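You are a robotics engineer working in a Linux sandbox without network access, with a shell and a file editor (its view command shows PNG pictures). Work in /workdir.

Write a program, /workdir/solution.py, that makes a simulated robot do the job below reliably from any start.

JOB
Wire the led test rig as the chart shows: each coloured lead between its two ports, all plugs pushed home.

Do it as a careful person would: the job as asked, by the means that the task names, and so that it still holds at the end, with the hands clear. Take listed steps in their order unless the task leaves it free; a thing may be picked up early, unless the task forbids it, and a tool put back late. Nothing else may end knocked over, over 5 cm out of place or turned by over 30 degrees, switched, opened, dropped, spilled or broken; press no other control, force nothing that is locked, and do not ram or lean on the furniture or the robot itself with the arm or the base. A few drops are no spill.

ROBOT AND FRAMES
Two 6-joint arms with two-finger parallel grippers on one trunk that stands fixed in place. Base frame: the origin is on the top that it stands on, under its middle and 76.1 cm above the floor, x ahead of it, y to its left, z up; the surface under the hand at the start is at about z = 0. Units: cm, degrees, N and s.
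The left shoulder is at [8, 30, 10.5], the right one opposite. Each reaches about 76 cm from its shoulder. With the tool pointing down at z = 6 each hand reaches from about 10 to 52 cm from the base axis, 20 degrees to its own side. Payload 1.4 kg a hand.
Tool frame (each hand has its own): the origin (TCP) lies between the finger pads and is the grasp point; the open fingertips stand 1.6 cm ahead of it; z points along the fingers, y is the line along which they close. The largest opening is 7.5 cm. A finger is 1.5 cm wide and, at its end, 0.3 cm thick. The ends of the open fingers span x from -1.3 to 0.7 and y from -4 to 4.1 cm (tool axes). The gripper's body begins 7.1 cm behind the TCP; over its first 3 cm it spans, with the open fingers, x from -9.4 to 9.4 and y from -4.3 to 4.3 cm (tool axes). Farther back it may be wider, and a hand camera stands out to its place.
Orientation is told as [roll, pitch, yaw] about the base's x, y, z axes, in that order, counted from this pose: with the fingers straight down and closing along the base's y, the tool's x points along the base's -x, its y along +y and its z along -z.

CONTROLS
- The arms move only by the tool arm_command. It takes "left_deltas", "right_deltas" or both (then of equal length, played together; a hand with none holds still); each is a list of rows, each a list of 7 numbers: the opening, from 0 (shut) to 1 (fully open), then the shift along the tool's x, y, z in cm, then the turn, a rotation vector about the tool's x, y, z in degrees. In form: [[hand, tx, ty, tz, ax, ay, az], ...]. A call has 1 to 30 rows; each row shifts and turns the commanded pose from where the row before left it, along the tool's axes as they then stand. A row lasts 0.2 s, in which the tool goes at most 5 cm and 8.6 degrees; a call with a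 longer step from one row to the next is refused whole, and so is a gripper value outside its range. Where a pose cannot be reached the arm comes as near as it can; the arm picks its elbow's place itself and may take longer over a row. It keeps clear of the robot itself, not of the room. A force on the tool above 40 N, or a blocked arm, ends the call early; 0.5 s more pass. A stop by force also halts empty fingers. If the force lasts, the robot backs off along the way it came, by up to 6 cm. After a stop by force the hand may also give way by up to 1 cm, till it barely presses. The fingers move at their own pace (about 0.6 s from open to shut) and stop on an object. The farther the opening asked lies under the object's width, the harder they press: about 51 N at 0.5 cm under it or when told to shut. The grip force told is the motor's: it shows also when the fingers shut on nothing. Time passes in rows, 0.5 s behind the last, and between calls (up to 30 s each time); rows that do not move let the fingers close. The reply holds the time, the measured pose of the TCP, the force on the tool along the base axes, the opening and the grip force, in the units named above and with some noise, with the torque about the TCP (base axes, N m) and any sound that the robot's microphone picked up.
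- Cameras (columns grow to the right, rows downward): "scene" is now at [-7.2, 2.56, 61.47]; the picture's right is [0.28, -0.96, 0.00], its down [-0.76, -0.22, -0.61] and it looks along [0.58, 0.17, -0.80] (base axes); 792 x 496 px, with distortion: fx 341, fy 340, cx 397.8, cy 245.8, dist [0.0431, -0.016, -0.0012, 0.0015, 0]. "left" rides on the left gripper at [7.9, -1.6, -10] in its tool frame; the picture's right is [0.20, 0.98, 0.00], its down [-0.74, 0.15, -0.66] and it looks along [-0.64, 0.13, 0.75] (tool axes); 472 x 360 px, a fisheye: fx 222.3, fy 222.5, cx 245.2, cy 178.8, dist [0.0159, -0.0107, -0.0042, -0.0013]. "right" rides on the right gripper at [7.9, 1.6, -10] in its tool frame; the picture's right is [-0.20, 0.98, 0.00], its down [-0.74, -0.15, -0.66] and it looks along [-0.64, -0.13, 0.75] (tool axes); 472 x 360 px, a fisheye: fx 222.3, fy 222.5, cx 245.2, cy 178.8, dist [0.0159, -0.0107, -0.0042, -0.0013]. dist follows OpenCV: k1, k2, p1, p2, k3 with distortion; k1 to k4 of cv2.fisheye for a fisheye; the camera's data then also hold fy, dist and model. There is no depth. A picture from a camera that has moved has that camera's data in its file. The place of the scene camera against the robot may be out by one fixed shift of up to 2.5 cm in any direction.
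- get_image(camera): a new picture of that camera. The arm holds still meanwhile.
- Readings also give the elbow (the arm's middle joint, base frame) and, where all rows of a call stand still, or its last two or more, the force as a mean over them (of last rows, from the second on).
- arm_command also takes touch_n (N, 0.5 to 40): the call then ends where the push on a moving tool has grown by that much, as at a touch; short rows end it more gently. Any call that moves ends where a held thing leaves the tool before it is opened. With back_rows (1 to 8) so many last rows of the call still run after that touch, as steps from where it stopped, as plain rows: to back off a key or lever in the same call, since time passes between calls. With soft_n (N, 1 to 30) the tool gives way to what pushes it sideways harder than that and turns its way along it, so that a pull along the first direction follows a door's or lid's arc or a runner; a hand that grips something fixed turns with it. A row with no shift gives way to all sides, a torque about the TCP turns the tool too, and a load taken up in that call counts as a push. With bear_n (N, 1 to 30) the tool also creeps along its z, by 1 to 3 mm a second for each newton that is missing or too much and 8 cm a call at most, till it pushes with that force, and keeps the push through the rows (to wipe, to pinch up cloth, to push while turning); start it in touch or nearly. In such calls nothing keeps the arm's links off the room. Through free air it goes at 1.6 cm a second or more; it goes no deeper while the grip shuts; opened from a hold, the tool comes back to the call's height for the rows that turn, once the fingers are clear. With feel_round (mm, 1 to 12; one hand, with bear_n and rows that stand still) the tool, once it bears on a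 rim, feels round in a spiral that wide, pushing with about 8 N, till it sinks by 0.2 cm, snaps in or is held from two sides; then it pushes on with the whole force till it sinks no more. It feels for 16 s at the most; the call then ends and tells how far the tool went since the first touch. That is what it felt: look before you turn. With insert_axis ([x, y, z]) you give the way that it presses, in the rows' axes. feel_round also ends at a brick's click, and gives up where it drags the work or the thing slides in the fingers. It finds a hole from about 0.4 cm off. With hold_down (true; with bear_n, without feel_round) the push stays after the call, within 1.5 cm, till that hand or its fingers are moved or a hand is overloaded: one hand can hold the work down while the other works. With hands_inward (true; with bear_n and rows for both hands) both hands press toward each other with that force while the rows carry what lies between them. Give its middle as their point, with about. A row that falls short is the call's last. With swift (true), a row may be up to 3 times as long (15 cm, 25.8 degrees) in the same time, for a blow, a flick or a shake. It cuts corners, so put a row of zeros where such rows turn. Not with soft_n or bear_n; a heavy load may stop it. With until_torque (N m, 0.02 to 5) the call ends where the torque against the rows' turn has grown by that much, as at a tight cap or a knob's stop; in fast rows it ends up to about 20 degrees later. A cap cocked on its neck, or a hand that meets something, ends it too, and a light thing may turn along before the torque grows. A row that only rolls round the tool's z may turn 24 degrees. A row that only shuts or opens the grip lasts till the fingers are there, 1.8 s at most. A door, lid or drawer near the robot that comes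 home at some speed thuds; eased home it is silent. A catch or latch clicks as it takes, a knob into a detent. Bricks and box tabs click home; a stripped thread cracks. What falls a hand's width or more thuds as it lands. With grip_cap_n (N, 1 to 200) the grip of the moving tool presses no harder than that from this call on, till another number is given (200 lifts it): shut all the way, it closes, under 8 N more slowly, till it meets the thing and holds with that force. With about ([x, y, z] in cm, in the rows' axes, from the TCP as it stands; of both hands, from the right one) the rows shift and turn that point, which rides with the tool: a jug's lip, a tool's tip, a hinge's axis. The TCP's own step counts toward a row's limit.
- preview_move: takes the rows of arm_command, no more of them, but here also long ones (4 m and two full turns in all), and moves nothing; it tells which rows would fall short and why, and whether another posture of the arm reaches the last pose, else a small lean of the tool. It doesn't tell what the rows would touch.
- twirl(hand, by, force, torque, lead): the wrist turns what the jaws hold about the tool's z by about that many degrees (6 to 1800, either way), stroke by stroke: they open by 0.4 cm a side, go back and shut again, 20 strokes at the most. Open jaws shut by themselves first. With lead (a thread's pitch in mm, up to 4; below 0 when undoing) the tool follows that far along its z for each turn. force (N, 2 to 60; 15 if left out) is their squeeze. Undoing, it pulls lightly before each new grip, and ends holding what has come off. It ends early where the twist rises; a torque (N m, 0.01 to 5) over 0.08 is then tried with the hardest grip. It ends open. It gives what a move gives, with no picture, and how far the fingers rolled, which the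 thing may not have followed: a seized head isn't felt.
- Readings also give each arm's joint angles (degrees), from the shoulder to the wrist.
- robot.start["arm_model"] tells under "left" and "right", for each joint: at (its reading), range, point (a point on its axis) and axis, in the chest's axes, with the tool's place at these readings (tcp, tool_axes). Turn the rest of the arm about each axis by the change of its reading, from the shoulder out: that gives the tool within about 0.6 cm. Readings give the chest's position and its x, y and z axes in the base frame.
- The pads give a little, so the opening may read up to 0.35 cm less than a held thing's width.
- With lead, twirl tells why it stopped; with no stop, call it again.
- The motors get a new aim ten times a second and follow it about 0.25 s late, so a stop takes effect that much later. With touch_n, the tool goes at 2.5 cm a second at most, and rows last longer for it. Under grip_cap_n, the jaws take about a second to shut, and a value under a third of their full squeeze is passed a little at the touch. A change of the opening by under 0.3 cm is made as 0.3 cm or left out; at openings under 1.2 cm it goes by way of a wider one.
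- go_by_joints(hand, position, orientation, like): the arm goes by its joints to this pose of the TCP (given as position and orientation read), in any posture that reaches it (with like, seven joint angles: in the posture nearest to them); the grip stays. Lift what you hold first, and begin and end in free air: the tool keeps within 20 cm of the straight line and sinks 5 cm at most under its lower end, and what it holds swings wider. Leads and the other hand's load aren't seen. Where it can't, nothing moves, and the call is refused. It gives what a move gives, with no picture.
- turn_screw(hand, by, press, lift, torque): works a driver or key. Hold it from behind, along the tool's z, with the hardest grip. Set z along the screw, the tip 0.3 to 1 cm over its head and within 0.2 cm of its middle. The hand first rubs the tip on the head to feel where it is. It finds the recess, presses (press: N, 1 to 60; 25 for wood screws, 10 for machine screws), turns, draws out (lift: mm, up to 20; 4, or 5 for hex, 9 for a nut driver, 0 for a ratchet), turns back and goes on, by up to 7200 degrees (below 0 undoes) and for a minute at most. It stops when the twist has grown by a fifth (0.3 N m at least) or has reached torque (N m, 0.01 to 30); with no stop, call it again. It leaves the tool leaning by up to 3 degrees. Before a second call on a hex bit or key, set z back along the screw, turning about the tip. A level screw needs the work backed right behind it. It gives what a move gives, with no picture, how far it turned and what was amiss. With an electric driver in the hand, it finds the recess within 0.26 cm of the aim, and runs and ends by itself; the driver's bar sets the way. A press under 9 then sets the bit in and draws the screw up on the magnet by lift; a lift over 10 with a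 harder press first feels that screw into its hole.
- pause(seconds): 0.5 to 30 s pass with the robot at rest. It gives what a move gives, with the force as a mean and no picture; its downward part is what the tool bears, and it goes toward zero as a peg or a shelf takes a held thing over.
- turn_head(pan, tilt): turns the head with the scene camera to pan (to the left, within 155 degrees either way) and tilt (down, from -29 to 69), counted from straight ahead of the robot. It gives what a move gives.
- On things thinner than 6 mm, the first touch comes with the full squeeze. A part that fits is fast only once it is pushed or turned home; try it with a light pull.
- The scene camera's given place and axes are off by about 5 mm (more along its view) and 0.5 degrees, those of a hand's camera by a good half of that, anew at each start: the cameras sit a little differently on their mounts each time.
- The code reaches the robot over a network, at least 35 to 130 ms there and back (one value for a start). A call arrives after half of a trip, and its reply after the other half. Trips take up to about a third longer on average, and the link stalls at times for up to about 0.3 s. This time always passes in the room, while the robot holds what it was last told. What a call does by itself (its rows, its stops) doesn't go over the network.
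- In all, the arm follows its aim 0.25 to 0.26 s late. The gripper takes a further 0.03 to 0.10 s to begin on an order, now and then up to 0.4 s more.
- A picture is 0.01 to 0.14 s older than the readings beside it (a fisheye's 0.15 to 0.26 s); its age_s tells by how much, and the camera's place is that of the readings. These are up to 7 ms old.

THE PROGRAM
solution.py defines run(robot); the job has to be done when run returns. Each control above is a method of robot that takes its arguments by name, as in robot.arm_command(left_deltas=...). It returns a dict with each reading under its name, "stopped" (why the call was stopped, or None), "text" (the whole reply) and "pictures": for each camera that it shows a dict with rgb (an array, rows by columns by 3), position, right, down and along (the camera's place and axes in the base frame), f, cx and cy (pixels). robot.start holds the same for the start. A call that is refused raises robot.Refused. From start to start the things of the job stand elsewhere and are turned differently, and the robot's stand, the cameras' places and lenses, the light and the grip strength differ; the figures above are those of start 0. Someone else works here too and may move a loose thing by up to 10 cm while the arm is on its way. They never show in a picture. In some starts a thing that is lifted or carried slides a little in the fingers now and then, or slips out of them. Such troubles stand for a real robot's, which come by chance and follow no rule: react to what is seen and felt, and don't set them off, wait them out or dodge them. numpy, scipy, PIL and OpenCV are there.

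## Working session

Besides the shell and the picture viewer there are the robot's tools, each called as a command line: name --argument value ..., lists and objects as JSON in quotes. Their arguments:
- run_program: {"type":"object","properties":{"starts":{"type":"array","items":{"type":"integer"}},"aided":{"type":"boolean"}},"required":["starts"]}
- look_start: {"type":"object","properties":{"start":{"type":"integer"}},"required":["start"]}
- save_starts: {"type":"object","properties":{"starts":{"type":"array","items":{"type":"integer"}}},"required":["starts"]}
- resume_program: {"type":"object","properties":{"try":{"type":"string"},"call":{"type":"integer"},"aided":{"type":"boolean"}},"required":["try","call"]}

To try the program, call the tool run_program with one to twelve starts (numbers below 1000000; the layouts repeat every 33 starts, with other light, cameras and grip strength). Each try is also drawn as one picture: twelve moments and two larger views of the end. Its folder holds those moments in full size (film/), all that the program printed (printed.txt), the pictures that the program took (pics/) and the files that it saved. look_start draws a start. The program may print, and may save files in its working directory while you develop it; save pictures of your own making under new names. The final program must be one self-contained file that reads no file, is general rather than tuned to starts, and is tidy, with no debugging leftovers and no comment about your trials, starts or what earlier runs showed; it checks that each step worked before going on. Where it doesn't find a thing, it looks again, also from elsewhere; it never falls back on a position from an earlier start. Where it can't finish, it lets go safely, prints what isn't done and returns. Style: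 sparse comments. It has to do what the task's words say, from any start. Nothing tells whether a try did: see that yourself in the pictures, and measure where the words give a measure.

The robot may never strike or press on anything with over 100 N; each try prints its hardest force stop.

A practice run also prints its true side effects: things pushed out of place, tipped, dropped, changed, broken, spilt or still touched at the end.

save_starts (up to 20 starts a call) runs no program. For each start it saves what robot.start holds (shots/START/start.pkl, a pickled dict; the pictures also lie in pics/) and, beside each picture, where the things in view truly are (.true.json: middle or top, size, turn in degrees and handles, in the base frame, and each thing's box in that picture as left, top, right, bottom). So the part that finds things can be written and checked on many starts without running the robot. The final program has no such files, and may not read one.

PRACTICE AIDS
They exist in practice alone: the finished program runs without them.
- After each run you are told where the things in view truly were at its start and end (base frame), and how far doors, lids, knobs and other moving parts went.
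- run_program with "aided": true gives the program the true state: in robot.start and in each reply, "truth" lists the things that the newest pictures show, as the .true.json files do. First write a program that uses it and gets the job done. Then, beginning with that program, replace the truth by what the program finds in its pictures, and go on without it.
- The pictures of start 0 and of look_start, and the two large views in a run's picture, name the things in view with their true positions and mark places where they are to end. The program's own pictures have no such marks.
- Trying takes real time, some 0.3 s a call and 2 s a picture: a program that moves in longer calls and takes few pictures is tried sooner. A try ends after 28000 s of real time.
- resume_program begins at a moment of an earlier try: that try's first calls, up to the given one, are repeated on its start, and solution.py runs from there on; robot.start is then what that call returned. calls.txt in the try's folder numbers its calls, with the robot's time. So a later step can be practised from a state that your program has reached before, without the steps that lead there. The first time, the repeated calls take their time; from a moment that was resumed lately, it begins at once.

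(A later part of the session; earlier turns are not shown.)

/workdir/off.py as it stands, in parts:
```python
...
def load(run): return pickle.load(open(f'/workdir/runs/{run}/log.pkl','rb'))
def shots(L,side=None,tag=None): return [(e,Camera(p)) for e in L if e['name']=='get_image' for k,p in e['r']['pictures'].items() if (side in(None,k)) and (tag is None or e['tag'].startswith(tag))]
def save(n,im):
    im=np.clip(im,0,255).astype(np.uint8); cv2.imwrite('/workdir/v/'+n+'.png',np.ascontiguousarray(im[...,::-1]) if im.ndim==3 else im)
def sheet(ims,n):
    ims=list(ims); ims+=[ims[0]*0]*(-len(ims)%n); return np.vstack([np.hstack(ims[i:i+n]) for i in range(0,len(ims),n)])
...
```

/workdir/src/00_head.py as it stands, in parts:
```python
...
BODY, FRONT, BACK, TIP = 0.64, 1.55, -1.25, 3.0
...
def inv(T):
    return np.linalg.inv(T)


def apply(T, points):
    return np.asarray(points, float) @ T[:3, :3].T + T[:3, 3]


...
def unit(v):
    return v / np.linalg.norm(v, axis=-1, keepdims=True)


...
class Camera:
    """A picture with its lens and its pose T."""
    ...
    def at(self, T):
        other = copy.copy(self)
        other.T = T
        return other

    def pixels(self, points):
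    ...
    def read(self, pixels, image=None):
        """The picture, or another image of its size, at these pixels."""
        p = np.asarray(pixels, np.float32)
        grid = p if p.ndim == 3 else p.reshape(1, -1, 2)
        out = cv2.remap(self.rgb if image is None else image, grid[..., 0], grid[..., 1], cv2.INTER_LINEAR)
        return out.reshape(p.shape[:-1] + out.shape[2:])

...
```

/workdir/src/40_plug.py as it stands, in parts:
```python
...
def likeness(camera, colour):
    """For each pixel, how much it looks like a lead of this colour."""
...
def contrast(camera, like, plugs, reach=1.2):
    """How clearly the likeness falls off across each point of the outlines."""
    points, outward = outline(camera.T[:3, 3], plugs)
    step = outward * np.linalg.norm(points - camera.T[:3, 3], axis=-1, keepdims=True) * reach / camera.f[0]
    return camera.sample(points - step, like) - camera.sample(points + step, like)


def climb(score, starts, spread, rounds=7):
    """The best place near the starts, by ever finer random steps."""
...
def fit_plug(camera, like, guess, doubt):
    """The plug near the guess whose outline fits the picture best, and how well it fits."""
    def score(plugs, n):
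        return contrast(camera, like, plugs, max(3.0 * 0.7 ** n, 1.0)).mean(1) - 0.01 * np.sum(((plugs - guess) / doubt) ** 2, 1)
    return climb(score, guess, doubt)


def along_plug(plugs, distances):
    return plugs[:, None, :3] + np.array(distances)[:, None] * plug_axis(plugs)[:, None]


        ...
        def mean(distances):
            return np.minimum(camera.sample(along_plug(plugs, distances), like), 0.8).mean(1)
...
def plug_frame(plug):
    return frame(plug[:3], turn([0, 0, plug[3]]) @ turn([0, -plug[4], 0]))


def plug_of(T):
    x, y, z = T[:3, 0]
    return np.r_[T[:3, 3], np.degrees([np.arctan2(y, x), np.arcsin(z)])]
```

```bash
cd /workdir; f(){ awk -v a=$2 -v b=$3 '$1>=a&&$1<=b' runs/$1/notes.txt | grep -E " (swept|push|lead|eased)" | awk '{$2="";print}' | sed 's/  */ /g' | cut -c1-170 | awk '/ lead /{sub(/^[0-9]+ /,""); print "     " $0; next}{print}'; }; f 015_start7 168 175; f 015_start7 139 143;  f 015_start0 566 573; f 015_start0 739 746; f 015_start0 314 318
```

```text
168 swept purple 13 [ 0.67 -0.09 -0.04] [-0.5 -1.4] true None F [-7.2 0.7 0.5] 11
169 push6 purple 13 [ 0.83 -0.05 0.06] [ 0.04 -0.93] true None F [-11.6 0.5 6.9] 11
     lead [ 4.34 0.04 1.58 -1.6 -10.3 3.18] None False
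170 push12 purple 13 [ 0.95 -0.05 0.16] [ 0.28 -0.64] true None F [-17.2 -0.2 8.7] 11
     lead [ 7.55 -0.22 4.75 -3.36 -19.45 4.29] None False
171 push17 purple 13 [ 1.06 -0.04 0.23] [ 0.38 -0.35] true None F [-23.3 -0.3 8.1] 11
     lead [ 9.84 -0.32 7.78 -4.95 -27. 5.42] None False
172 push22 purple 13 [ 0.85 -0.02 0.16] [ 0.14 -0.73] true None F [-1.6 1.3 1.8] 11
     lead [0. 0. 0. 0. 0. 0.] stopped in row 3 (right hand): the arm was blocked; the commanded pose is now the measured one False
173 push27 purple 13 [1.37 0.02 0.22] [0.49 0.25] true None F [ 3. 1.4 -4.8] 11
     lead [0. 0. 0. 0. 0. 0.] stopped in row 7 (right hand): the arm was blocked; the commanded pose is now the measured one False
174 push32 purple 13 [1.37 0.01 0.21] [0.53 0.35] true None F [ 2.7 1.1 -3.1] 11
     lead [0. 0. 0. 0. 0. 0.] stopped in row 8 (right hand): the arm was blocked; the commanded pose is now the measured one False
175 eased purple 13 [ 1.27 -0.05 0.14] [0.42 0.15] true None F [-1.1 -0.5 -0.2] 11
139 swept purple 11 [ 0.68 -0.09 -0.17] [ 0.12 -1.27] true None F [-6.5 -0.1 0.5] 17
140 push6 purple 11 [ 1.41 -0.05 -0.01] [ 0.17 -0.06] true None F [-9.3 1.6 0.8] 17
     lead [ 4.94 -0.07 3.22 -0.17 -11.74 0.09] None False
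141 push12 purple 11 [ 1.67 -0.07 0.1 ] [0.17 0.43] true None F [-15.8 0.7 -1.5] 17
     lead [ 8.01 -0.06 6.77 0.13 -21.28 -0.32] None False
142 push17 purple 11 [ 1.89 -0.09 -0.09] [0.43 0.72] true None F [ 1.9 1.3 -2.2] 17
     lead [0. 0. 0. 0. 0. 0.] stopped in row 3 (right hand): the arm was blocked; the commanded pose is now the measured one True
143 eased purple 11 [ 1.86 -0.05 -0.13] [0.44 0.52] true None F [-0.6 0.4 -0.6] 17
566 swept blue 10 [0.9 0.04 0.16] [-0.25 -0.89] true [42.1 -8.6 4.3 -1. 81. ] F [-7.2 6.5 -0.2] 14
567 push6 blue 10 [1.09 0.22 0.19] [-0.2 -0.58] true [42.1 -8.5 4.3 -1. 81. ] F [-9.1 -1.1 7.5] 14
     lead [ 3.8 0.55 -0.43 -1.08 -6.67 4.14] None False
568 push12 blue 10 [1.24 0.38 0.22] [ 0.1 -0.38] true [42.1 -8.5 4.3 -2. 81. ] F [-14.6 1. 6.5] 14
     lead [ 6.54 1.04 1.34 -3.41 -12.42 7.83] None False
569 push17 blue 10 [1.4 0.5 0.26] [ 0.22 -0.17] true [42.1 -8.5 4.3 -2. 81. ] F [-19. -0.1 6.8] 14
     lead [ 8.65 1.67 2.93 -5.28 -17.11 11.23] None False
570 push22 blue 10 [1.52 0.65 0.32] [0.45 0.03] true [42.1 -8.5 4.3 -2. 81. ] F [-23.6 -1.2 8.7] 14
     lead [ 10.64 2.46 4.58 -7.08 -21.74 14.71] None False
571 push27 blue 10 [2.1 0.79 0.48] [1.19 1.14] true [42.6 -8.6 4.3 -1. 82. ] F [-27.4 1.5 4.4] 14
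     lead [ 12.01 3.49 6.26 -8.56 -25.39 17.83] None False
572 push32 blue 10 [2.2 0.99 0.5 ] [1.46 1.35] true [42.6 -8.6 4.3 -1. 82. ] F [-33.4 2.6 4.6] 14
     lead [ 13.66 4.61 8.06 -10.22 -29.85 21.64] None False
573 eased blue 10 [1.42 0.04 0.33] [-0.43 0.34] true [42.6 -8.6 4.3 -1. 82. ] F [-0.5 -1. 0.3] 14
739 swept red 0 [ 0.73 -0.01 -0.03] [ 0.32 -1.65] true [42.2 40.7 4.4 3. 77. ] F [-7.9 -0.3 1.7] 7
740 push6 red 0 [ 0.88 -0.05 0.05] [ 0.09 -1.34] true [42.2 40.7 4.4 3. 77. ] F [-10.9 1.5 9.3] 7
     lead [ 3.93 -0.12 1.18 1.17 -9.17 -2.13] None False
741 push12 red 0 [ 1.02 -0.03 0.16] [-0.04 -1.03] true [42.2 40.6 4.4 3. 77. ] F [-17.7 1. 10.6] 7
     lead [ 6.93 -0.05 4.27 2.81 -17.85 -3.89] None False
742 push17 red 0 [ 1.11 -0.07 0.25] [-0.11 -0.72] true [42.2 40.6 4.4 3. 77. ] F [-22.5 1.4 11.2] 7
     lead [ 9.12 -0.07 7.18 4.17 -24.99 -5.56] None False
743 push22 red 0 [ 0.78 -0.04 0.1 ] [ 0.19 -1.44] true [42.2 40.6 4.5 3. 77. ] F [-0.4 0.5 -0.3] 7
     lead [0. 0. 0. 0. 0. 0.] stopped in row 2 (left hand): the arm was blocked; the commanded pose is now the measured one False
744 push27 red 0 [ 1.22 -0.1 0.26] [-0.13 -0.42] true [42.5 40.6 4.5 2. 78. ] F [ 1.3 -0.6 -2.5] 7
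     lead [0. 0. 0. 0. 0. 0.] stopped in row 7 (left hand): the arm was blocked; the commanded pose is now the measured one False
745 push32 red 0 [ 1.22 -0.11 0.27] [-0.1 -0.21] true [42.5 40.6 4.5 2. 78. ] F [ 1.6 -0.3 -3.9] 7
     lead [0. 0. 0. 0. 0. 0.] stopped in row 8 (left hand): the arm was blocked; the commanded pose is now the measured one False
746 eased red 0 [ 1.08 -0.08 0.16] [-0.01 -0.51] true [42.5 40.6 4.5 2. 78. ] F [-1.3 -0.5 -1.4] 7
314 swept orange 3 [ 0.45 0.11 -0.07] [-0.12 -1.45] true [42.4 25.4 4. -1. 88. ] F [-9.9 1.5 3.5] 18
315 push6 orange 3 [1.04 0.22 0.09] [ 0.16 -0.34] true [42.9 25.4 4. 0. 89. ] F [-12.1 1.1 2.1] 18
     lead [ 4.69 -0.54 3.13 -1.74 -11.18 1.04] None False
316 push12 orange 3 [1.32 0.31 0.21] [0.39 0.16] true [43. 25.4 4. 0. 89. ] F [-15.1 0. 0.9] 18
     lead [ 7.37 -0.83 6.53 -3.19 -19.99 1.45] None False
317 push17 orange 3 [1.82 0.36 0.34] [0.52 1.16] true [43.4 25.4 4. 0. 90. ] F [-21.1 0.7 1.1] 18
     lead [ 8.97 -0.98 9.69 -4.23 -26.74 1.9 ] None True
318 eased orange 3 [1.42 0.15 0. ] [0.27 0.14] true [43.4 25.4 4. 0. 90. ] F [-0.3 -1.6 0.6] 18
```

```bash
cd /workdir; cat hv.py; cat cam.py | head -60; python3 - <<'E'
import pickle
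s,L=pickle.load(open('runs/015_start0/log.pkl','rb'))
e=L[98]; print(e.keys(), e['name'], e['more'].keys(), e['r'].keys()); print([t for t in e['r']['truth'] if 'red test plug' in t['name']])
E
```

```text
from off import *
# hand pictures by call number: hv.py run:n,n,n run:n ...
ims=[]
for a in sys.argv[1:]:
    run,ns=a.split(':'); S,L=load(run)
    for n in map(int,ns.split(',')):
        e,c=min(shots(L),key=lambda s:abs(s[0]['n']-n))
        im=c.rgb[::-1,::-1] if c.fisheye else cv2.resize(c.rgb[170:400,190:600],(472,265))
        im=np.ascontiguousarray(np.pad(im,((0,360-im.shape[0]),(0,0),(0,0))))
        cv2.putText(im,f"{run[9:]}:{e['n']} "+' '.join(str(x) for a in e.get('notes',[])[:1] for x in a[:3] if isinstance(x,(str,int))),(5,20),0,.6,(255,255,0),2); ims.append(im)
save('b',sheet(ims,3))
import numpy as np, cv2, pickle
from scipy.spatial.transform import Rotation as Rot
from scipy.optimize import least_squares
class Cam:
    def __init__(s,p):
        s.rgb=p['rgb']; s.p=np.array(p['position'],float)
        u,_,vt=np.linalg.svd(np.array([p['right'],p['down'],p['along']],float).T); s.R=u@vt
        s.f=np.array([p['f'],p['fy']]); s.c=np.array([p['cx'],p['cy']]); s.k=np.array(p['dist'],float); s.fish=p['model']=='fisheye'
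        s.K=np.array([[s.f[0],0,s.c[0]],[0,s.f[1],s.c[1]],[0,0,1]])
    def moved(s,x):
        import copy; c=copy.copy(s); c.p=s.p+x[:3]; c.R=Rot.from_rotvec(np.radians(x[3:6])).as_matrix()@s.R; return c
    def px(s,P):
        q=(np.asarray(P,float)-s.p)@s.R; k=s.k
        if s.fish:
            r=np.hypot(q[...,0],q[...,1])+1e-9; t=np.arctan2(r,q[...,2]); t2=t*t
            return q[...,:2]*(t*(1+t2*(k[0]+t2*(k[1]+t2*(k[2]+t2*k[3]))))/r)[...,None]*s.f+s.c
        x=q[...,0]/q[...,2];y=q[...,1]/q[...,2];r=x*x+y*y;g=1+r*(k[0]+r*(k[1]+r*k[4]))
        return np.stack([x*g+2*k[2]*x*y+k[3]*(r+2*x*x),y*g+k[2]*(r+2*y*y)+2*k[3]*x*y],-1)*s.f+s.c
    def ray(s,uv):
        uv=np.asarray(uv,float); a=uv.reshape(-1,1,2)
        n=(cv2.fisheye.undistortPoints(a,s.K,s.k) if s.fish else cv2.undistortPoints(a,s.K,s.k)).reshape(-1,2)
        d=np.c_[n,np.ones(len(n))]@s.R.T
        return (d/np.linalg.norm(d,axis=1)[:,None]).reshape(uv.shape[:-1]+(3,))
    def onz(s,uv,z):
        d=s.ray(uv); return s.p+d*((z-s.p[2])/d[...,2])[...,None]
    def view(s,P): 
        m=s.px(P).astype(np.float32); return cv2.remap(s.rgb,m[...,0],m[...,1],cv2.INTER_CUBIC)
def pics(run):
    L=pickle.load(open(f'runs/{run}/log.pkl','rb'))
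    return [(k,Cam(v),i) for i,(t,r,c) in enumerate(L) for k,v in r.get('pictures',{}).items()],L
def tri(cams,uvs):
    A=np.zeros((3,3));b=np.zeros(3)
    for c,u in zip(cams,uvs):
        d=c.ray(u);M=np.eye(3)-np.outer(d,d);A+=M;b+=M@c.p
    return np.linalg.solve(A,b)
def save(n,im): cv2.imwrite('v/'+n+'.png',np.ascontiguousarray(im[...,::-1]) if im.ndim==3 else im)
def crop(c,u,v,r=70,s=3): return cv2.resize(cv2.getRectSubPix(c.rgb,(2*r,2*r),(float(u),float(v))),None,fx=s,fy=s,interpolation=cv2.INTER_CUBIC)
def sheet(ims,n):
    ims=list(ims); ims+=[ims[0]*0]*(-len(ims)%n); return np.vstack([np.hstack(ims[i:i+n]) for i in range(0,len(ims),n)])
dict_keys(['n', 'name', 'kw', 'tag', 'r', 'notes', 'more']) get_image dict_keys(['cam', 'mount', 'grip']) dict_keys(['stopped', 'taken', 'truth', 'pictures'])
[{'name': 'red test plug', 'centre': [41.1, 29.6, 4.3], 'size': [1.3, 1.3, 5.0], 'yaw': -92.0, 'tilt': 92, 'foot_top_z': [3.5, 5.1]}, {'name': 'red test plug', 'centre': [32.4, 22.9, 0.7], 'size': [1.3, 1.3, 5.0], 'yaw': -134.0, 'tilt': 90, 'foot_top_z': [-0.1, 1.5]}]
```

```bash
cd /workdir; cat off.py; cat > t17.py <<'E'
from off import *
# zoomed crops of the held plug: t17.py run:n,n ...
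ims=[]
for a in sys.argv[1:]:
    run,ns=a.split(':'); S,L=load(run)
    for n in map(int,ns.split(',')):
        e,c=min(shots(L),key=lambda s:abs(s[0]['n']-n)); m=e['more']
        c=c.at(m['mount']); u,v=c.pixels([1.05,0,-1.08])
        im=cv2.resize(cv2.getRectSubPix(c.rgb,(76,76),(float(u),float(v))),None,fx=4,fy=4,interpolation=cv2.INTER_CUBIC)[::-1,::-1]
        im=np.ascontiguousarray(np.clip(255*(np.clip(im,0,255)/np.percentile(im,99))**0.7,0,255))
        t=[x for x in e['notes'][0] if isinstance(x,np.ndarray) and len(x)==5]
        cv2.putText(im,f"{e['n']} {t[0][4] if t else ''}",(5,20),0,.6,(255,255,0),2); ims.append(im)
save('b',sheet(ims,4))
E
python3 t17.py 015_start0:99,126,393,418,565,596,738,630 015_start7:138,167,199,231
```

```text
import glob,pickle,types,sys
src=''.join(open(f).read() for f in sorted(glob.glob('/workdir/src/*.py')))
exec(compile(src,'sol','exec'))
np.set_printoptions(precision=2, suppress=True, linewidth=200)
def load(run): return pickle.load(open(f'/workdir/runs/{run}/log.pkl','rb'))
def shots(L,side=None,tag=None): return [(e,Camera(p)) for e in L if e['name']=='get_image' for k,p in e['r']['pictures'].items() if (side in(None,k)) and (tag is None or e['tag'].startswith(tag))]
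def save(n,im):
    im=np.clip(im,0,255).astype(np.uint8); cv2.imwrite('/workdir/v/'+n+'.png',np.ascontiguousarray(im[...,::-1]) if im.ndim==3 else im)
def sheet(ims,n):
    ims=list(ims); ims+=[ims[0]*0]*(-len(ims)%n); return np.vstack([np.hstack(ims[i:i+n]) for i in range(0,len(ims),n)])
def crop(rgb,u,v,r=70,s=3): return cv2.resize(cv2.getRectSubPix(np.clip(rgb,0,255).astype(np.uint8),(2*r,2*r),(float(u),float(v))),None,fx=s,fy=s,interpolation=cv2.INTER_CUBIC)
SP=np.array([1.5,1.2,1.2,3,3,3])
def survey(L,its=2):
    rig,_=find_rig(shots(L,'scene')[0][1]); F=Face()
    pri=[c.at(inv(rig)@c.T) for e,c in shots(L,None,'survey')]
    cams=[F.align(search_ports(c,SP),c.T,SP,reaches=(.6,.4,.3))[0] for c in pri]
    return rig,F,pri,cams
def tplugs(truth): return [(t['name'].split()[0],np.r_[t['centre'],t.get('yaw_deg',t.get('yaw',0))+90,0]) for t in truth if 'plug' in t['name']]
def draw(im,cam,plug,s=1,off=(0,0),col=(255,0,255)):
    P,_=outline(cam.T[:3,3],plug[None])
    for u in cam.pixels(P[0]): cv2.circle(im,tuple(int(v) for v in ((u-off+.5)*s-.5).round()),1,col,-1)
def plugcrop(cam,plug,r=35,s=4,extra=()):
    u=cam.pixels(plug[:3]).round(); im=crop(cam.rgb,u[0]-.5,u[1]-.5,r,s)
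    for p in extra: draw(im,cam,p,s,u-r,(0,255,255))
    draw(im,cam,plug,s,u-r); return im[::-1,::-1] if cam.fisheye else im
```

View /workdir/v/b.png

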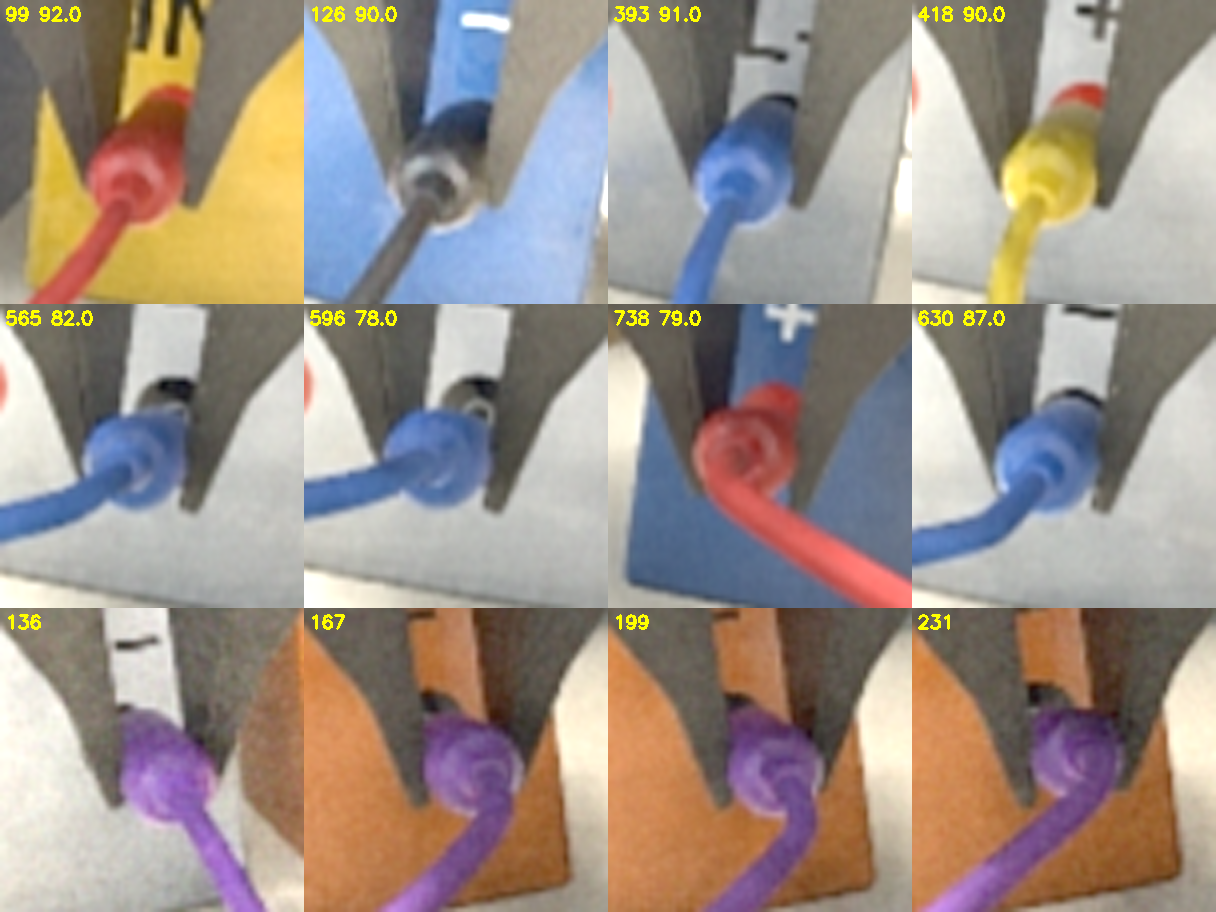

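```bash
cd /workdir
cat > t18.py <<'E'
from off import *
D=[]
for run in sorted(glob.glob('runs/01[35]_start*')):
    run=run[5:]
    try: S,L=load(run)
    except Exception as ex: continue
    for e,c in shots(L):
        for a in e.get('notes',[]):
            if a[0] in('pick','aim','shut') and 'cam' in e.get('more',{}):
                D.append(dict(run=run,n=e['n'],a=a,cam=c.at(e['more']['cam']),read=c.T,more=e['more'],truth=[t for t in e['r'].get('truth',[]) if t['name']==a[1]+' test plug']))
pickle.dump([{**d,'cam':d['cam'].__dict__|{'rgb':d['cam'].rgb.astype(np.uint8)}} for d in D],open('v/D.pkl','wb'))
import collections; print(collections.Counter((d['run'],d['a'][0],len(d['truth'])>0) for d in D))
print([d['a'] for d in D if d['run'].startswith('013')][:4])
E
python3 t18.py
```

```text
Counter({('015_start7', 'aim', False): 130, ('013_start13', 'aim', True): 60, ('015_start0', 'aim', True): 59, ('015_start7', 'pick', False): 48, ('013_start7', 'aim', True): 43, ('013_start30', 'aim', True): 41, ('013_start0', 'aim', True): 38, ('015_start0', 'pick', True): 38, ('013_start7', 'aim', False): 27, ('015_start0', 'aim', False): 25, ('015_start7', 'shut', False): 24, ('013_start0', 'pick', True): 20, ('013_start0', 'aim', False): 20, ('013_start13', 'pick', True): 20, ('013_start30', 'pick', True): 20, ('013_start7', 'pick', True): 20, ('013_start13', 'aim', False): 19, ('015_start0', 'shut', True): 18, ('013_start30', 'aim', False): 16, ('013_start0', 'shut', True): 10, ('013_start13', 'shut', True): 10, ('013_start30', 'shut', True): 10, ('013_start7', 'shut', True): 10, ('015_start0', 'pick', False): 10, ('013_start0', 'pick', False): 8, ('013_start13', 'pick', False): 8, ('013_start30', 'pick', False): 8, ('013_start7', 'pick', False): 8, ('015_start0', 'shut',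 False): 5, ('013_start0', 'shut', False): 4, ('013_start13', 'shut', False): 4, ('013_start30', 'shut', False): 4, ('013_start7', 'shut', False): 4})
[('pick', 'red', 2, array([-12.02,  21.59,   0.54, -28.18,  -0.59]), np.float64(0.6187224231913908), 32), ('pick', 'red', 0, array([-11.91,  21.53,   0.5 , -28.03,  -1.19]), np.float64(0.5508666715048234), 26), ('shut', 'red', array([ 0.88, -0.  , -1.31, -0.  , -0.51]), 1.15), ('aim', 'red', 0, array([-1.25,  0.24, -0.3 ]), array([ 0.25, -0.1 ]), 'true', array([40.8, 40.8,  3.9, -1. , 92. ]), 'F', array([-4. , -0.7, -1.5]), 12)]
```

```bash
cd /workdir; cat >> off.py <<'E'
def data():
    D=pickle.load(open('/workdir/v/D.pkl','rb'))
    for d in D:
        c=Camera.__new__(Camera); c.__dict__=d['cam']; c.rgb=c.rgb.astype(np.float32); d['cam']=c
    return D
def truth_near(d,p):
    """true plug (rig z, rise) nearest to rig point p"""
    P=apply(d['read']@inv(d['cam'].T),p)
    t=min(d['truth'],key=lambda t:np.linalg.norm(np.array(t['centre'])[:2]-P[:2]))
    if np.linalg.norm(np.array(t['centre'])[:2]-P[:2])>3.5: return None
    return np.r_[t['centre'],t['yaw']+90,t.get('tilt',90)-90]
E
cat > t19.py <<'E'
from off import *
R=[]
for d in data():
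    a=d['a']
    if a[0]!='pick' or not d['truth']: continue
    plug=a[3].copy(); t=truth_near(d,plug[:3]); c=d['cam']
    if t is None or a[4]<.2: continue
    like=likeness(c,a[1]); g=plug*[1,1,0,1,0]+[0,0,.6,0,0]
    p,cl=fit_plug(c,like,g,np.array([.4,.3,.25,3,8]))
    v=np.degrees(np.arcsin(unit(c.T[:3,3]-p[:3])[2]))
    R.append((t[4],p[4],v,a[1]=='black'))
    if abs(t[4])>2 or abs(p[4]-t[4])>4: print(d['run'],d['n'],a[1],'view %.0f true z %.1f rise %.0f fit z %.2f rise %.1f clear %.2f'%(v,t[2],t[4],p[2],p[4],cl))
R=np.array(R)
for m in (R[:,2]>30,R[:,2]<=30):
    for b in (0,1):
        k=m&(R[:,3]==b); e=R[k,1]-R[k,0]; print(k.sum(),R[k,2].mean(),b,np.median(e),e.std())
E
python3 t19.py
```

```text
013_start0 108 black view 35 true z 0.7 rise 0 fit z 0.61 rise -5.2 clear 0.39
013_start0 145 orange view 35 true z 0.6 rise 0 fit z 0.60 rise -5.3 clear 0.54
013_start0 302 yellow view 20 true z 0.7 rise 0 fit z 0.57 rise -6.6 clear 0.51
013_start13 21 red view 20 true z 0.6 rise 0 fit z 0.50 rise -5.7 clear 0.48
013_start13 55 red view 40 true z 4.0 rise 1 fit z 0.66 rise -3.2 clear 0.42
013_start13 70 black view 33 true z 0.7 rise 0 fit z 0.47 rise -4.9 clear 0.41
013_start13 168 orange view 33 true z 0.7 rise 0 fit z 0.62 rise -5.7 clear 0.44
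013_start13 183 orange view 34 true z 0.7 rise 0 fit z 0.60 rise -4.4 clear 0.48
013_start13 185 orange view 21 true z 0.7 rise 0 fit z 0.63 rise -6.1 clear 0.41
013_start13 248 blue view 33 true z 0.6 rise 0 fit z 0.63 rise -4.3 clear 0.45
013_start30 52 red view 39 true z 4.0 rise 1 fit z 0.70 rise -5.4 clear 0.47
013_start30 65 black view 34 true z 0.7 rise 0 fit z 0.49 rise -4.0 clear 0.46
013_start30 116 black view 19 true z 0.7 rise 0 fit z 0.97 rise -18.0 clear 0.34
013_start30 174 orange view 24 true z 0.6 rise 0 fit z 0.39 rise -16.9 clear 0.39
013_start30 189 orange view 23 true z 0.6 rise 0 fit z 0.69 rise -13.4 clear 0.42
013_start30 341 yellow view 35 true z 0.8 rise -5 fit z 0.65 rise -5.9 clear 0.49
013_start30 343 yellow view 22 true z 0.8 rise -5 fit z 0.64 rise -4.4 clear 0.48
013_start7 309 yellow view 20 true z 0.7 rise 0 fit z 0.76 rise -4.3 clear 0.48
013_start7 351 yellow view 33 true z 0.7 rise 0 fit z 0.67 rise -4.0 clear 0.52
015_start0 548 blue view 32 true z 0.8 rise -10 fit z 0.67 rise -10.3 clear 0.41
015_start0 550 blue view 20 true z 0.8 rise -10 fit z 0.56 rise -9.6 clear 0.40
015_start0 582 blue view 32 true z 0.9 rise -13 fit z 0.50 rise -12.9 clear 0.45
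015_start0 584 blue view 22 true z 0.9 rise -12 fit z 0.50 rise -12.6 clear 0.44
015_start0 613 blue view 32 true z 0.8 rise -7 fit z 0.57 rise -5.4 clear 0.49
015_start0 615 blue view 21 true z 0.8 rise -7 fit z 0.58 rise -8.5 clear 0.46
015_start0 651 yellow view 23 true z 0.7 rise 0 fit z 0.25 rise -20.8 clear 0.34
015_start0 719 red view 34 true z 0.9 rise -13 fit z 0.68 rise -12.2 clear 0.56
015_start0 721 red view 21 true z 0.9 rise -12 fit z 0.70 rise -9.3 clear 0.49
015_start0 792 yellow view 33 true z 1.0 rise -22 fit z 0.89 rise -21.4 clear 0.40
015_start0 794 yellow view 22 true z 0.9 rise -16 fit z 0.87 rise -15.1 clear 0.37
44 34.72898968659017 0 -2.0600219297548517 1.8424909344262788
9 34.6030236633634 1 -3.4644554633404137 1.196186219400101
41 21.618225510670474 0 -1.9953378903531558 4.3801029074996976
9 20.8825204212475 1 -2.2332177210057296 4.934347018941343
```

```bash
cd /workdir; cat > t20.py <<'E'
from off import *
def fit_held(camera, like, guess, doubt):
    angle = np.radians(np.r_[np.linspace(-45, 10, 6), np.linspace(125, 235, 10)]) * np.sign(camera.T[1, 3])
    radial = BODY * np.c_[0 * angle, np.sin(angle), np.cos(angle)]
    outward = unit(camera.pixels(guess[:3] + radial) - camera.pixels(guess[:3]))
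    def score(plugs, n):
        rear, front = camera.pixels(along_plug(plugs, [BACK, FRONT]).swapaxes(0, 1)[:, :, None] + radial)
        edge = np.where(np.sum((front - rear) * outward, -1, keepdims=True) > 0, front, rear)
        step = outward * max(3.0 * 0.7 ** n, 1.0)
        c=camera.read(edge - step, like) - camera.read(edge + step, like)
        return (c[:,:6].mean(1)+c[:,6:].mean(1))/2 - 0.01 * np.sum(((plugs - guess) / (doubt+1e-9)) ** 2, 1)
    return climb(score, guess, doubt)
R=[];last=None
for d in data():
    a=d['a']
    if a[0]=='shut': g0=a[2]; first=True
    if a[0] not in('aim','shut') or not d['truth'] or 'mount' not in d['more']: continue
    if a[0]=='aim':
        if not first: continue
        first=False
    c=d['cam']; H=c.T@inv(d['more']['mount']); t=truth_near(d,apply(H,[1,0,-1.2]))
    if t is None: continue
    like=likeness(c,a[1]); g=np.array([g0[0],0,-1.2,0,-2.])
    p,cl=fit_held(c.at(d['more']['mount']),like,g,np.array([.2,0,.3,0,7]))
    w=plug_of(H@plug_frame(p))
    R.append((t[4],w[4]-t[4],w[2]-t[2],(w[2]-t[2])+3*np.radians(w[4]-t[4]),a[0]=='aim',a[1] in('black','red'),cl,p[2]))
    if abs(t[4])>4 or abs(w[4]-t[4])>4: print(d['run'],d['n'],a[0],a[1],'true z %.1f rise %.0f fit z %.2f rise %.1f clear %.2f'%(t[2],t[4],w[2],w[4],cl))
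R=np.array(R)
for aim in (0,1):
    for b in (0,1):
        k=(R[:,4]==aim)&(R[:,5]==b); print('aim',aim,'rb',b,k.sum(),np.median(R[k][:,[1,2,3,6,7]],0),R[k][:,[1,2,3,6,7]].std(0))
E
python3 t20.py
```

```text
013_start0 30 aim red true z 3.9 rise 2 fit z 3.85 rise -9.8 clear 0.53
013_start0 83 aim black true z 3.9 rise 2 fit z 4.23 rise 12.1 clear 0.35
013_start0 118 aim black true z 4.1 rise 0 fit z 3.99 rise -4.1 clear 0.33
013_start0 153 shut orange true z 0.9 rise 2 fit z 0.98 rise -2.3 clear 0.57
013_start0 243 aim blue true z 4.1 rise 1 fit z 4.23 rise -3.0 clear 0.25
013_start0 273 aim blue true z 4.2 rise 2 fit z 4.36 rise -8.6 clear 0.26
013_start0 306 shut yellow true z 0.6 rise 0 fit z 0.75 rise -9.0 clear 0.30
013_start13 26 shut red true z 0.7 rise 0 fit z 0.46 rise -8.5 clear 0.35
013_start13 30 aim red true z 4.0 rise 1 fit z 4.17 rise 7.7 clear 0.52
013_start13 81 aim black true z 4.0 rise 1 fit z 4.26 rise 9.0 clear 0.30
013_start13 131 aim black true z 3.4 rise 0 fit z 3.88 rise 17.3 clear 0.44
013_start13 291 shut blue true z 0.7 rise 1 fit z 0.75 rise -5.6 clear 0.35
013_start13 295 aim blue true z 3.8 rise 2 fit z 3.77 rise -7.3 clear 0.30
013_start13 355 shut yellow true z 0.7 rise 2 fit z 0.84 rise -3.0 clear 0.38
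013_start13 359 aim yellow true z 4.2 rise 3 fit z 4.25 rise -2.8 clear 0.38
013_start30 31 aim red true z 3.8 rise 1 fit z 3.66 rise -9.7 clear 0.62
013_start30 76 aim black true z 3.9 rise 1 fit z 4.34 rise 9.0 clear 0.42
013_start30 122 shut black true z 0.7 rise 0 fit z 0.41 rise 5.8 clear 0.23
013_start30 126 aim black true z 3.5 rise 0 fit z 3.95 rise 13.6 clear 0.43
013_start30 194 shut orange true z 0.6 rise 0 fit z 1.03 rise -13.1 clear 0.30
013_start30 246 shut blue true z 0.7 rise 0 fit z 2.52 rise 8.5 clear 0.03
013_start30 284 shut yellow true z 0.6 rise 0 fit z 0.67 rise -4.6 clear 0.55
013_start30 288 aim yellow true z 4.2 rise -1 fit z 4.23 rise -5.5 clear 0.51
013_start30 349 shut yellow true z 0.6 rise 0 fit z 0.81 rise -8.8 clear 0.16
013_start7 31 aim red true z 3.9 rise 0 fit z 4.18 rise 10.9 clear 0.76
013_start7 92 shut black true z 0.7 rise 2 fit z 0.68 rise -5.9 clear 0.39
013_start7 259 aim blue true z 4.2 rise 1 fit z 4.10 rise -11.1 clear 0.30
013_start7 284 shut blue true z 0.7 rise 1 fit z 0.69 rise -11.2 clear 0.38
013_start7 288 aim blue true z 4.0 rise 1 fit z 3.86 rise -9.3 clear 0.36
013_start7 317 aim yellow true z 3.7 rise 0 fit z 3.74 rise -4.1 clear 0.47
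015_start0 119 shut black true z 0.7 rise 0 fit z 0.52 rise -7.8 clear 0.29
015_start0 255 aim red true z 4.4 rise -1 fit z 4.33 rise -9.7 clear 0.63
015_start0 418 aim yellow true z 4.2 rise 0 fit z 4.24 rise -4.2 clear 0.47
015_start0 496 shut blue true z 0.8 rise 1 fit z 0.62 rise -15.4 clear 0.27
015_start0 500 aim blue true z 4.6 rise 0 fit z 4.60 rise -11.6 clear 0.26
015_start0 555 shut blue true z 0.9 rise -9 fit z 0.63 rise -12.1 clear 0.48
015_start0 559 aim blue true z 4.1 rise -8 fit z 4.21 rise -4.7 clear 0.27
015_start0 589 shut blue true z 0.9 rise -12 fit z 0.61 rise -13.4 clear 0.41
015_start0 593 aim blue true z 4.3 rise -12 fit z 4.15 rise -7.4 clear 0.29
015_start0 620 shut blue true z 0.9 rise -4 fit z 0.64 rise -9.3 clear 0.45
015_start0 728 shut red true z 0.9 rise -11 fit z 0.59 rise -5.7 clear 0.40
015_start0 732 aim red true z 4.2 rise -11 fit z 4.21 rise 5.7 clear 0.39
aim 0 rb 0 33 [-2.81  0.01 -0.15  0.38 -1.06] [4.22 0.34 0.47 0.11 0.28]
aim 0 rb 1 20 [-1.98 -0.06 -0.14  0.37 -1.14] [3.61 2.23 2.3  0.17 0.1 ]
aim 1 rb 0 27 [-3.28  0.05 -0.1   0.38 -1.09] [4.24 0.08 0.25 0.13 0.09]
aim 1 rb 1 16 [ 4.63  0.18  0.42  0.46 -0.94] [9.   0.19 0.63 0.15 0.18]
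```

```bash
cd /workdir; cat > t21.py <<'E'
import off
from off import *
D=data(); face={}
for run in {d['run'] for d in D}:
    S,L=load(run); xs=[t['centre'][0] for e in L[::3] for t in e['r'].get('truth',[]) if 'plug' in t['name'] and abs(t['centre'][2]-4)<.05]
    face[run]=max(xs)+1.6 if xs else None
print(face)
def lying(plugs):
    plugs=np.array(plugs); plugs[...,2]=BODY+FRONT0*np.abs(np.sin(np.radians(plugs[...,4]))); return plugs
FRONT0=1.55
def fit(camera, like, guess, doubt):
    def score(plugs, n):
        return contrast(camera, like, lying(plugs), max(3.0 * 0.7 ** n, 1.0)).mean(1) - 0.01 * np.sum(((plugs - guess) / (doubt+1e-9)) ** 2, 1)
    p,c=climb(score, guess, doubt); return lying(p),c
for F,B,r in((1.55,-1.25,.64),(1.4,-1.25,.64),(1.4,-1.25,.6),(1.5,-1.15,.6)):
    off.FRONT=F; off.BACK=B; off.BODY=r; R=[]
    for d in D:
        a=d['a']
        if a[0]!='pick' or not d['truth'] or not face[d['run']]: continue
        plug=a[3].copy(); t=truth_near(d,plug[:3]); c=d['cam']
        if t is None or a[4]<.2 or t[2]>2: continue
        like=likeness(c,a[1]); v=np.degrees(np.arcsin(unit(c.T[:3,3]-plug[:3])[2]))
        if v>30: p,cl=fit(c,like,plug*[1,1,0,1,0],np.array([.5,.3,0,3,8]))
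        else: p,cl=fit(c,like,plug*[1,1,0,1,0]+[0,0,0,0,t[4]],np.array([.5,.3,0,3,0]))
        R.append((v>30,p[4]-t[4],p[0]-(t[0]-face[d['run']]),p[3]-t[3],cl))
    R=np.array(R); print(F,B,r)
    for k in (R[:,0]==1,R[:,0]==0): m=np.median(R[k,1:],0); print('  ',m,1.48*np.median(np.abs(R[k,1:]-m),0),np.abs(R[k,1:]-m).max(0))
E
python3 t21.py; grep -hE " (swept|push6|push12|push17|push22|lead) " runs/015_start0/notes.txt | awk '/swept/{gsub(/[\[\]]/," "); printf "\n%s %s:", $4,$5; d=$6; next} /push/{gsub(/[\[\]]/," "); printf " %s %.2f", $3, $6-d} /True$/{printf " SNAP"}' | grep push
```

```text
{'013_start7': 45.0, '013_start0': 45.0, '013_start13': 44.6, '015_start7': None, '013_start30': 45.0, '015_start0': 45.0}
1.55 -1.25 0.64
   [-3.15  0.04  0.39  0.51] [2.21 0.17 0.84 0.06] [21.2   0.65 10.11  0.24]
   [0.   0.16 0.03 0.42] [0.   0.19 0.89 0.08] [0.   0.57 7.17 0.21]
1.4 -1.25 0.64
   [-0.69  0.14 -0.02  0.51] [1.7  0.11 0.92 0.07] [23.24  0.6  10.43  0.24]
   [0.   0.19 0.21 0.45] [0.   0.19 0.91 0.07] [0.   0.55 7.03 0.22]
1.4 -1.25 0.6
   [ 1.89  0.11 -0.25  0.49] [1.77 0.16 1.08 0.08] [23.89  0.58 10.45  0.2 ]
   [ 0.    0.17 -0.09  0.47] [0.   0.16 0.86 0.09] [0.   0.62 6.63 0.23]
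1.5 -1.15 0.6
   [ 1.84  0.03 -0.24  0.49] [1.68 0.18 1.26 0.08] [23.68  0.59 10.37  0.2 ]
   [ 0.    0.09 -0.06  0.47] [0.   0.2  0.84 0.09] [0.   0.63 6.53 0.22]
purple 13: push6 0.55 push12 0.81 push17 1.37 SNAP
red 2: push6 0.68 push12 0.96 push17 1.13 SNAP
black 1: push6 0.60 push12 0.87 push17 1.41 SNAP
purple 11: push6 0.54 push12 0.81 push17 1.33 SNAP
orange 3: push6 0.59 push12 0.87 push17 1.37 SNAP
orange 4: push6 0.53 push12 0.82 push17 1.34 SNAP
green 12: push6 0.52 push12 0.78 push17 1.32 SNAP
blue 7: push6 0.70 push12 0.95 push17 1.50 SNAP
green 8: push6 0.79 push12 1.06 push17 1.26 push22 1.75 SNAP
blue 10: push6 0.19 push12 0.34 push17 0.50 push22 0.62
blue 10: push6 0.17 push12 0.34 push17 0.49 push22 0.64
blue 10: push6 0.69 push12 0.86 push17 1.00 push22 0.59
red 0: push6 0.15 push12 0.29 push17 0.38 push22 0.05
```

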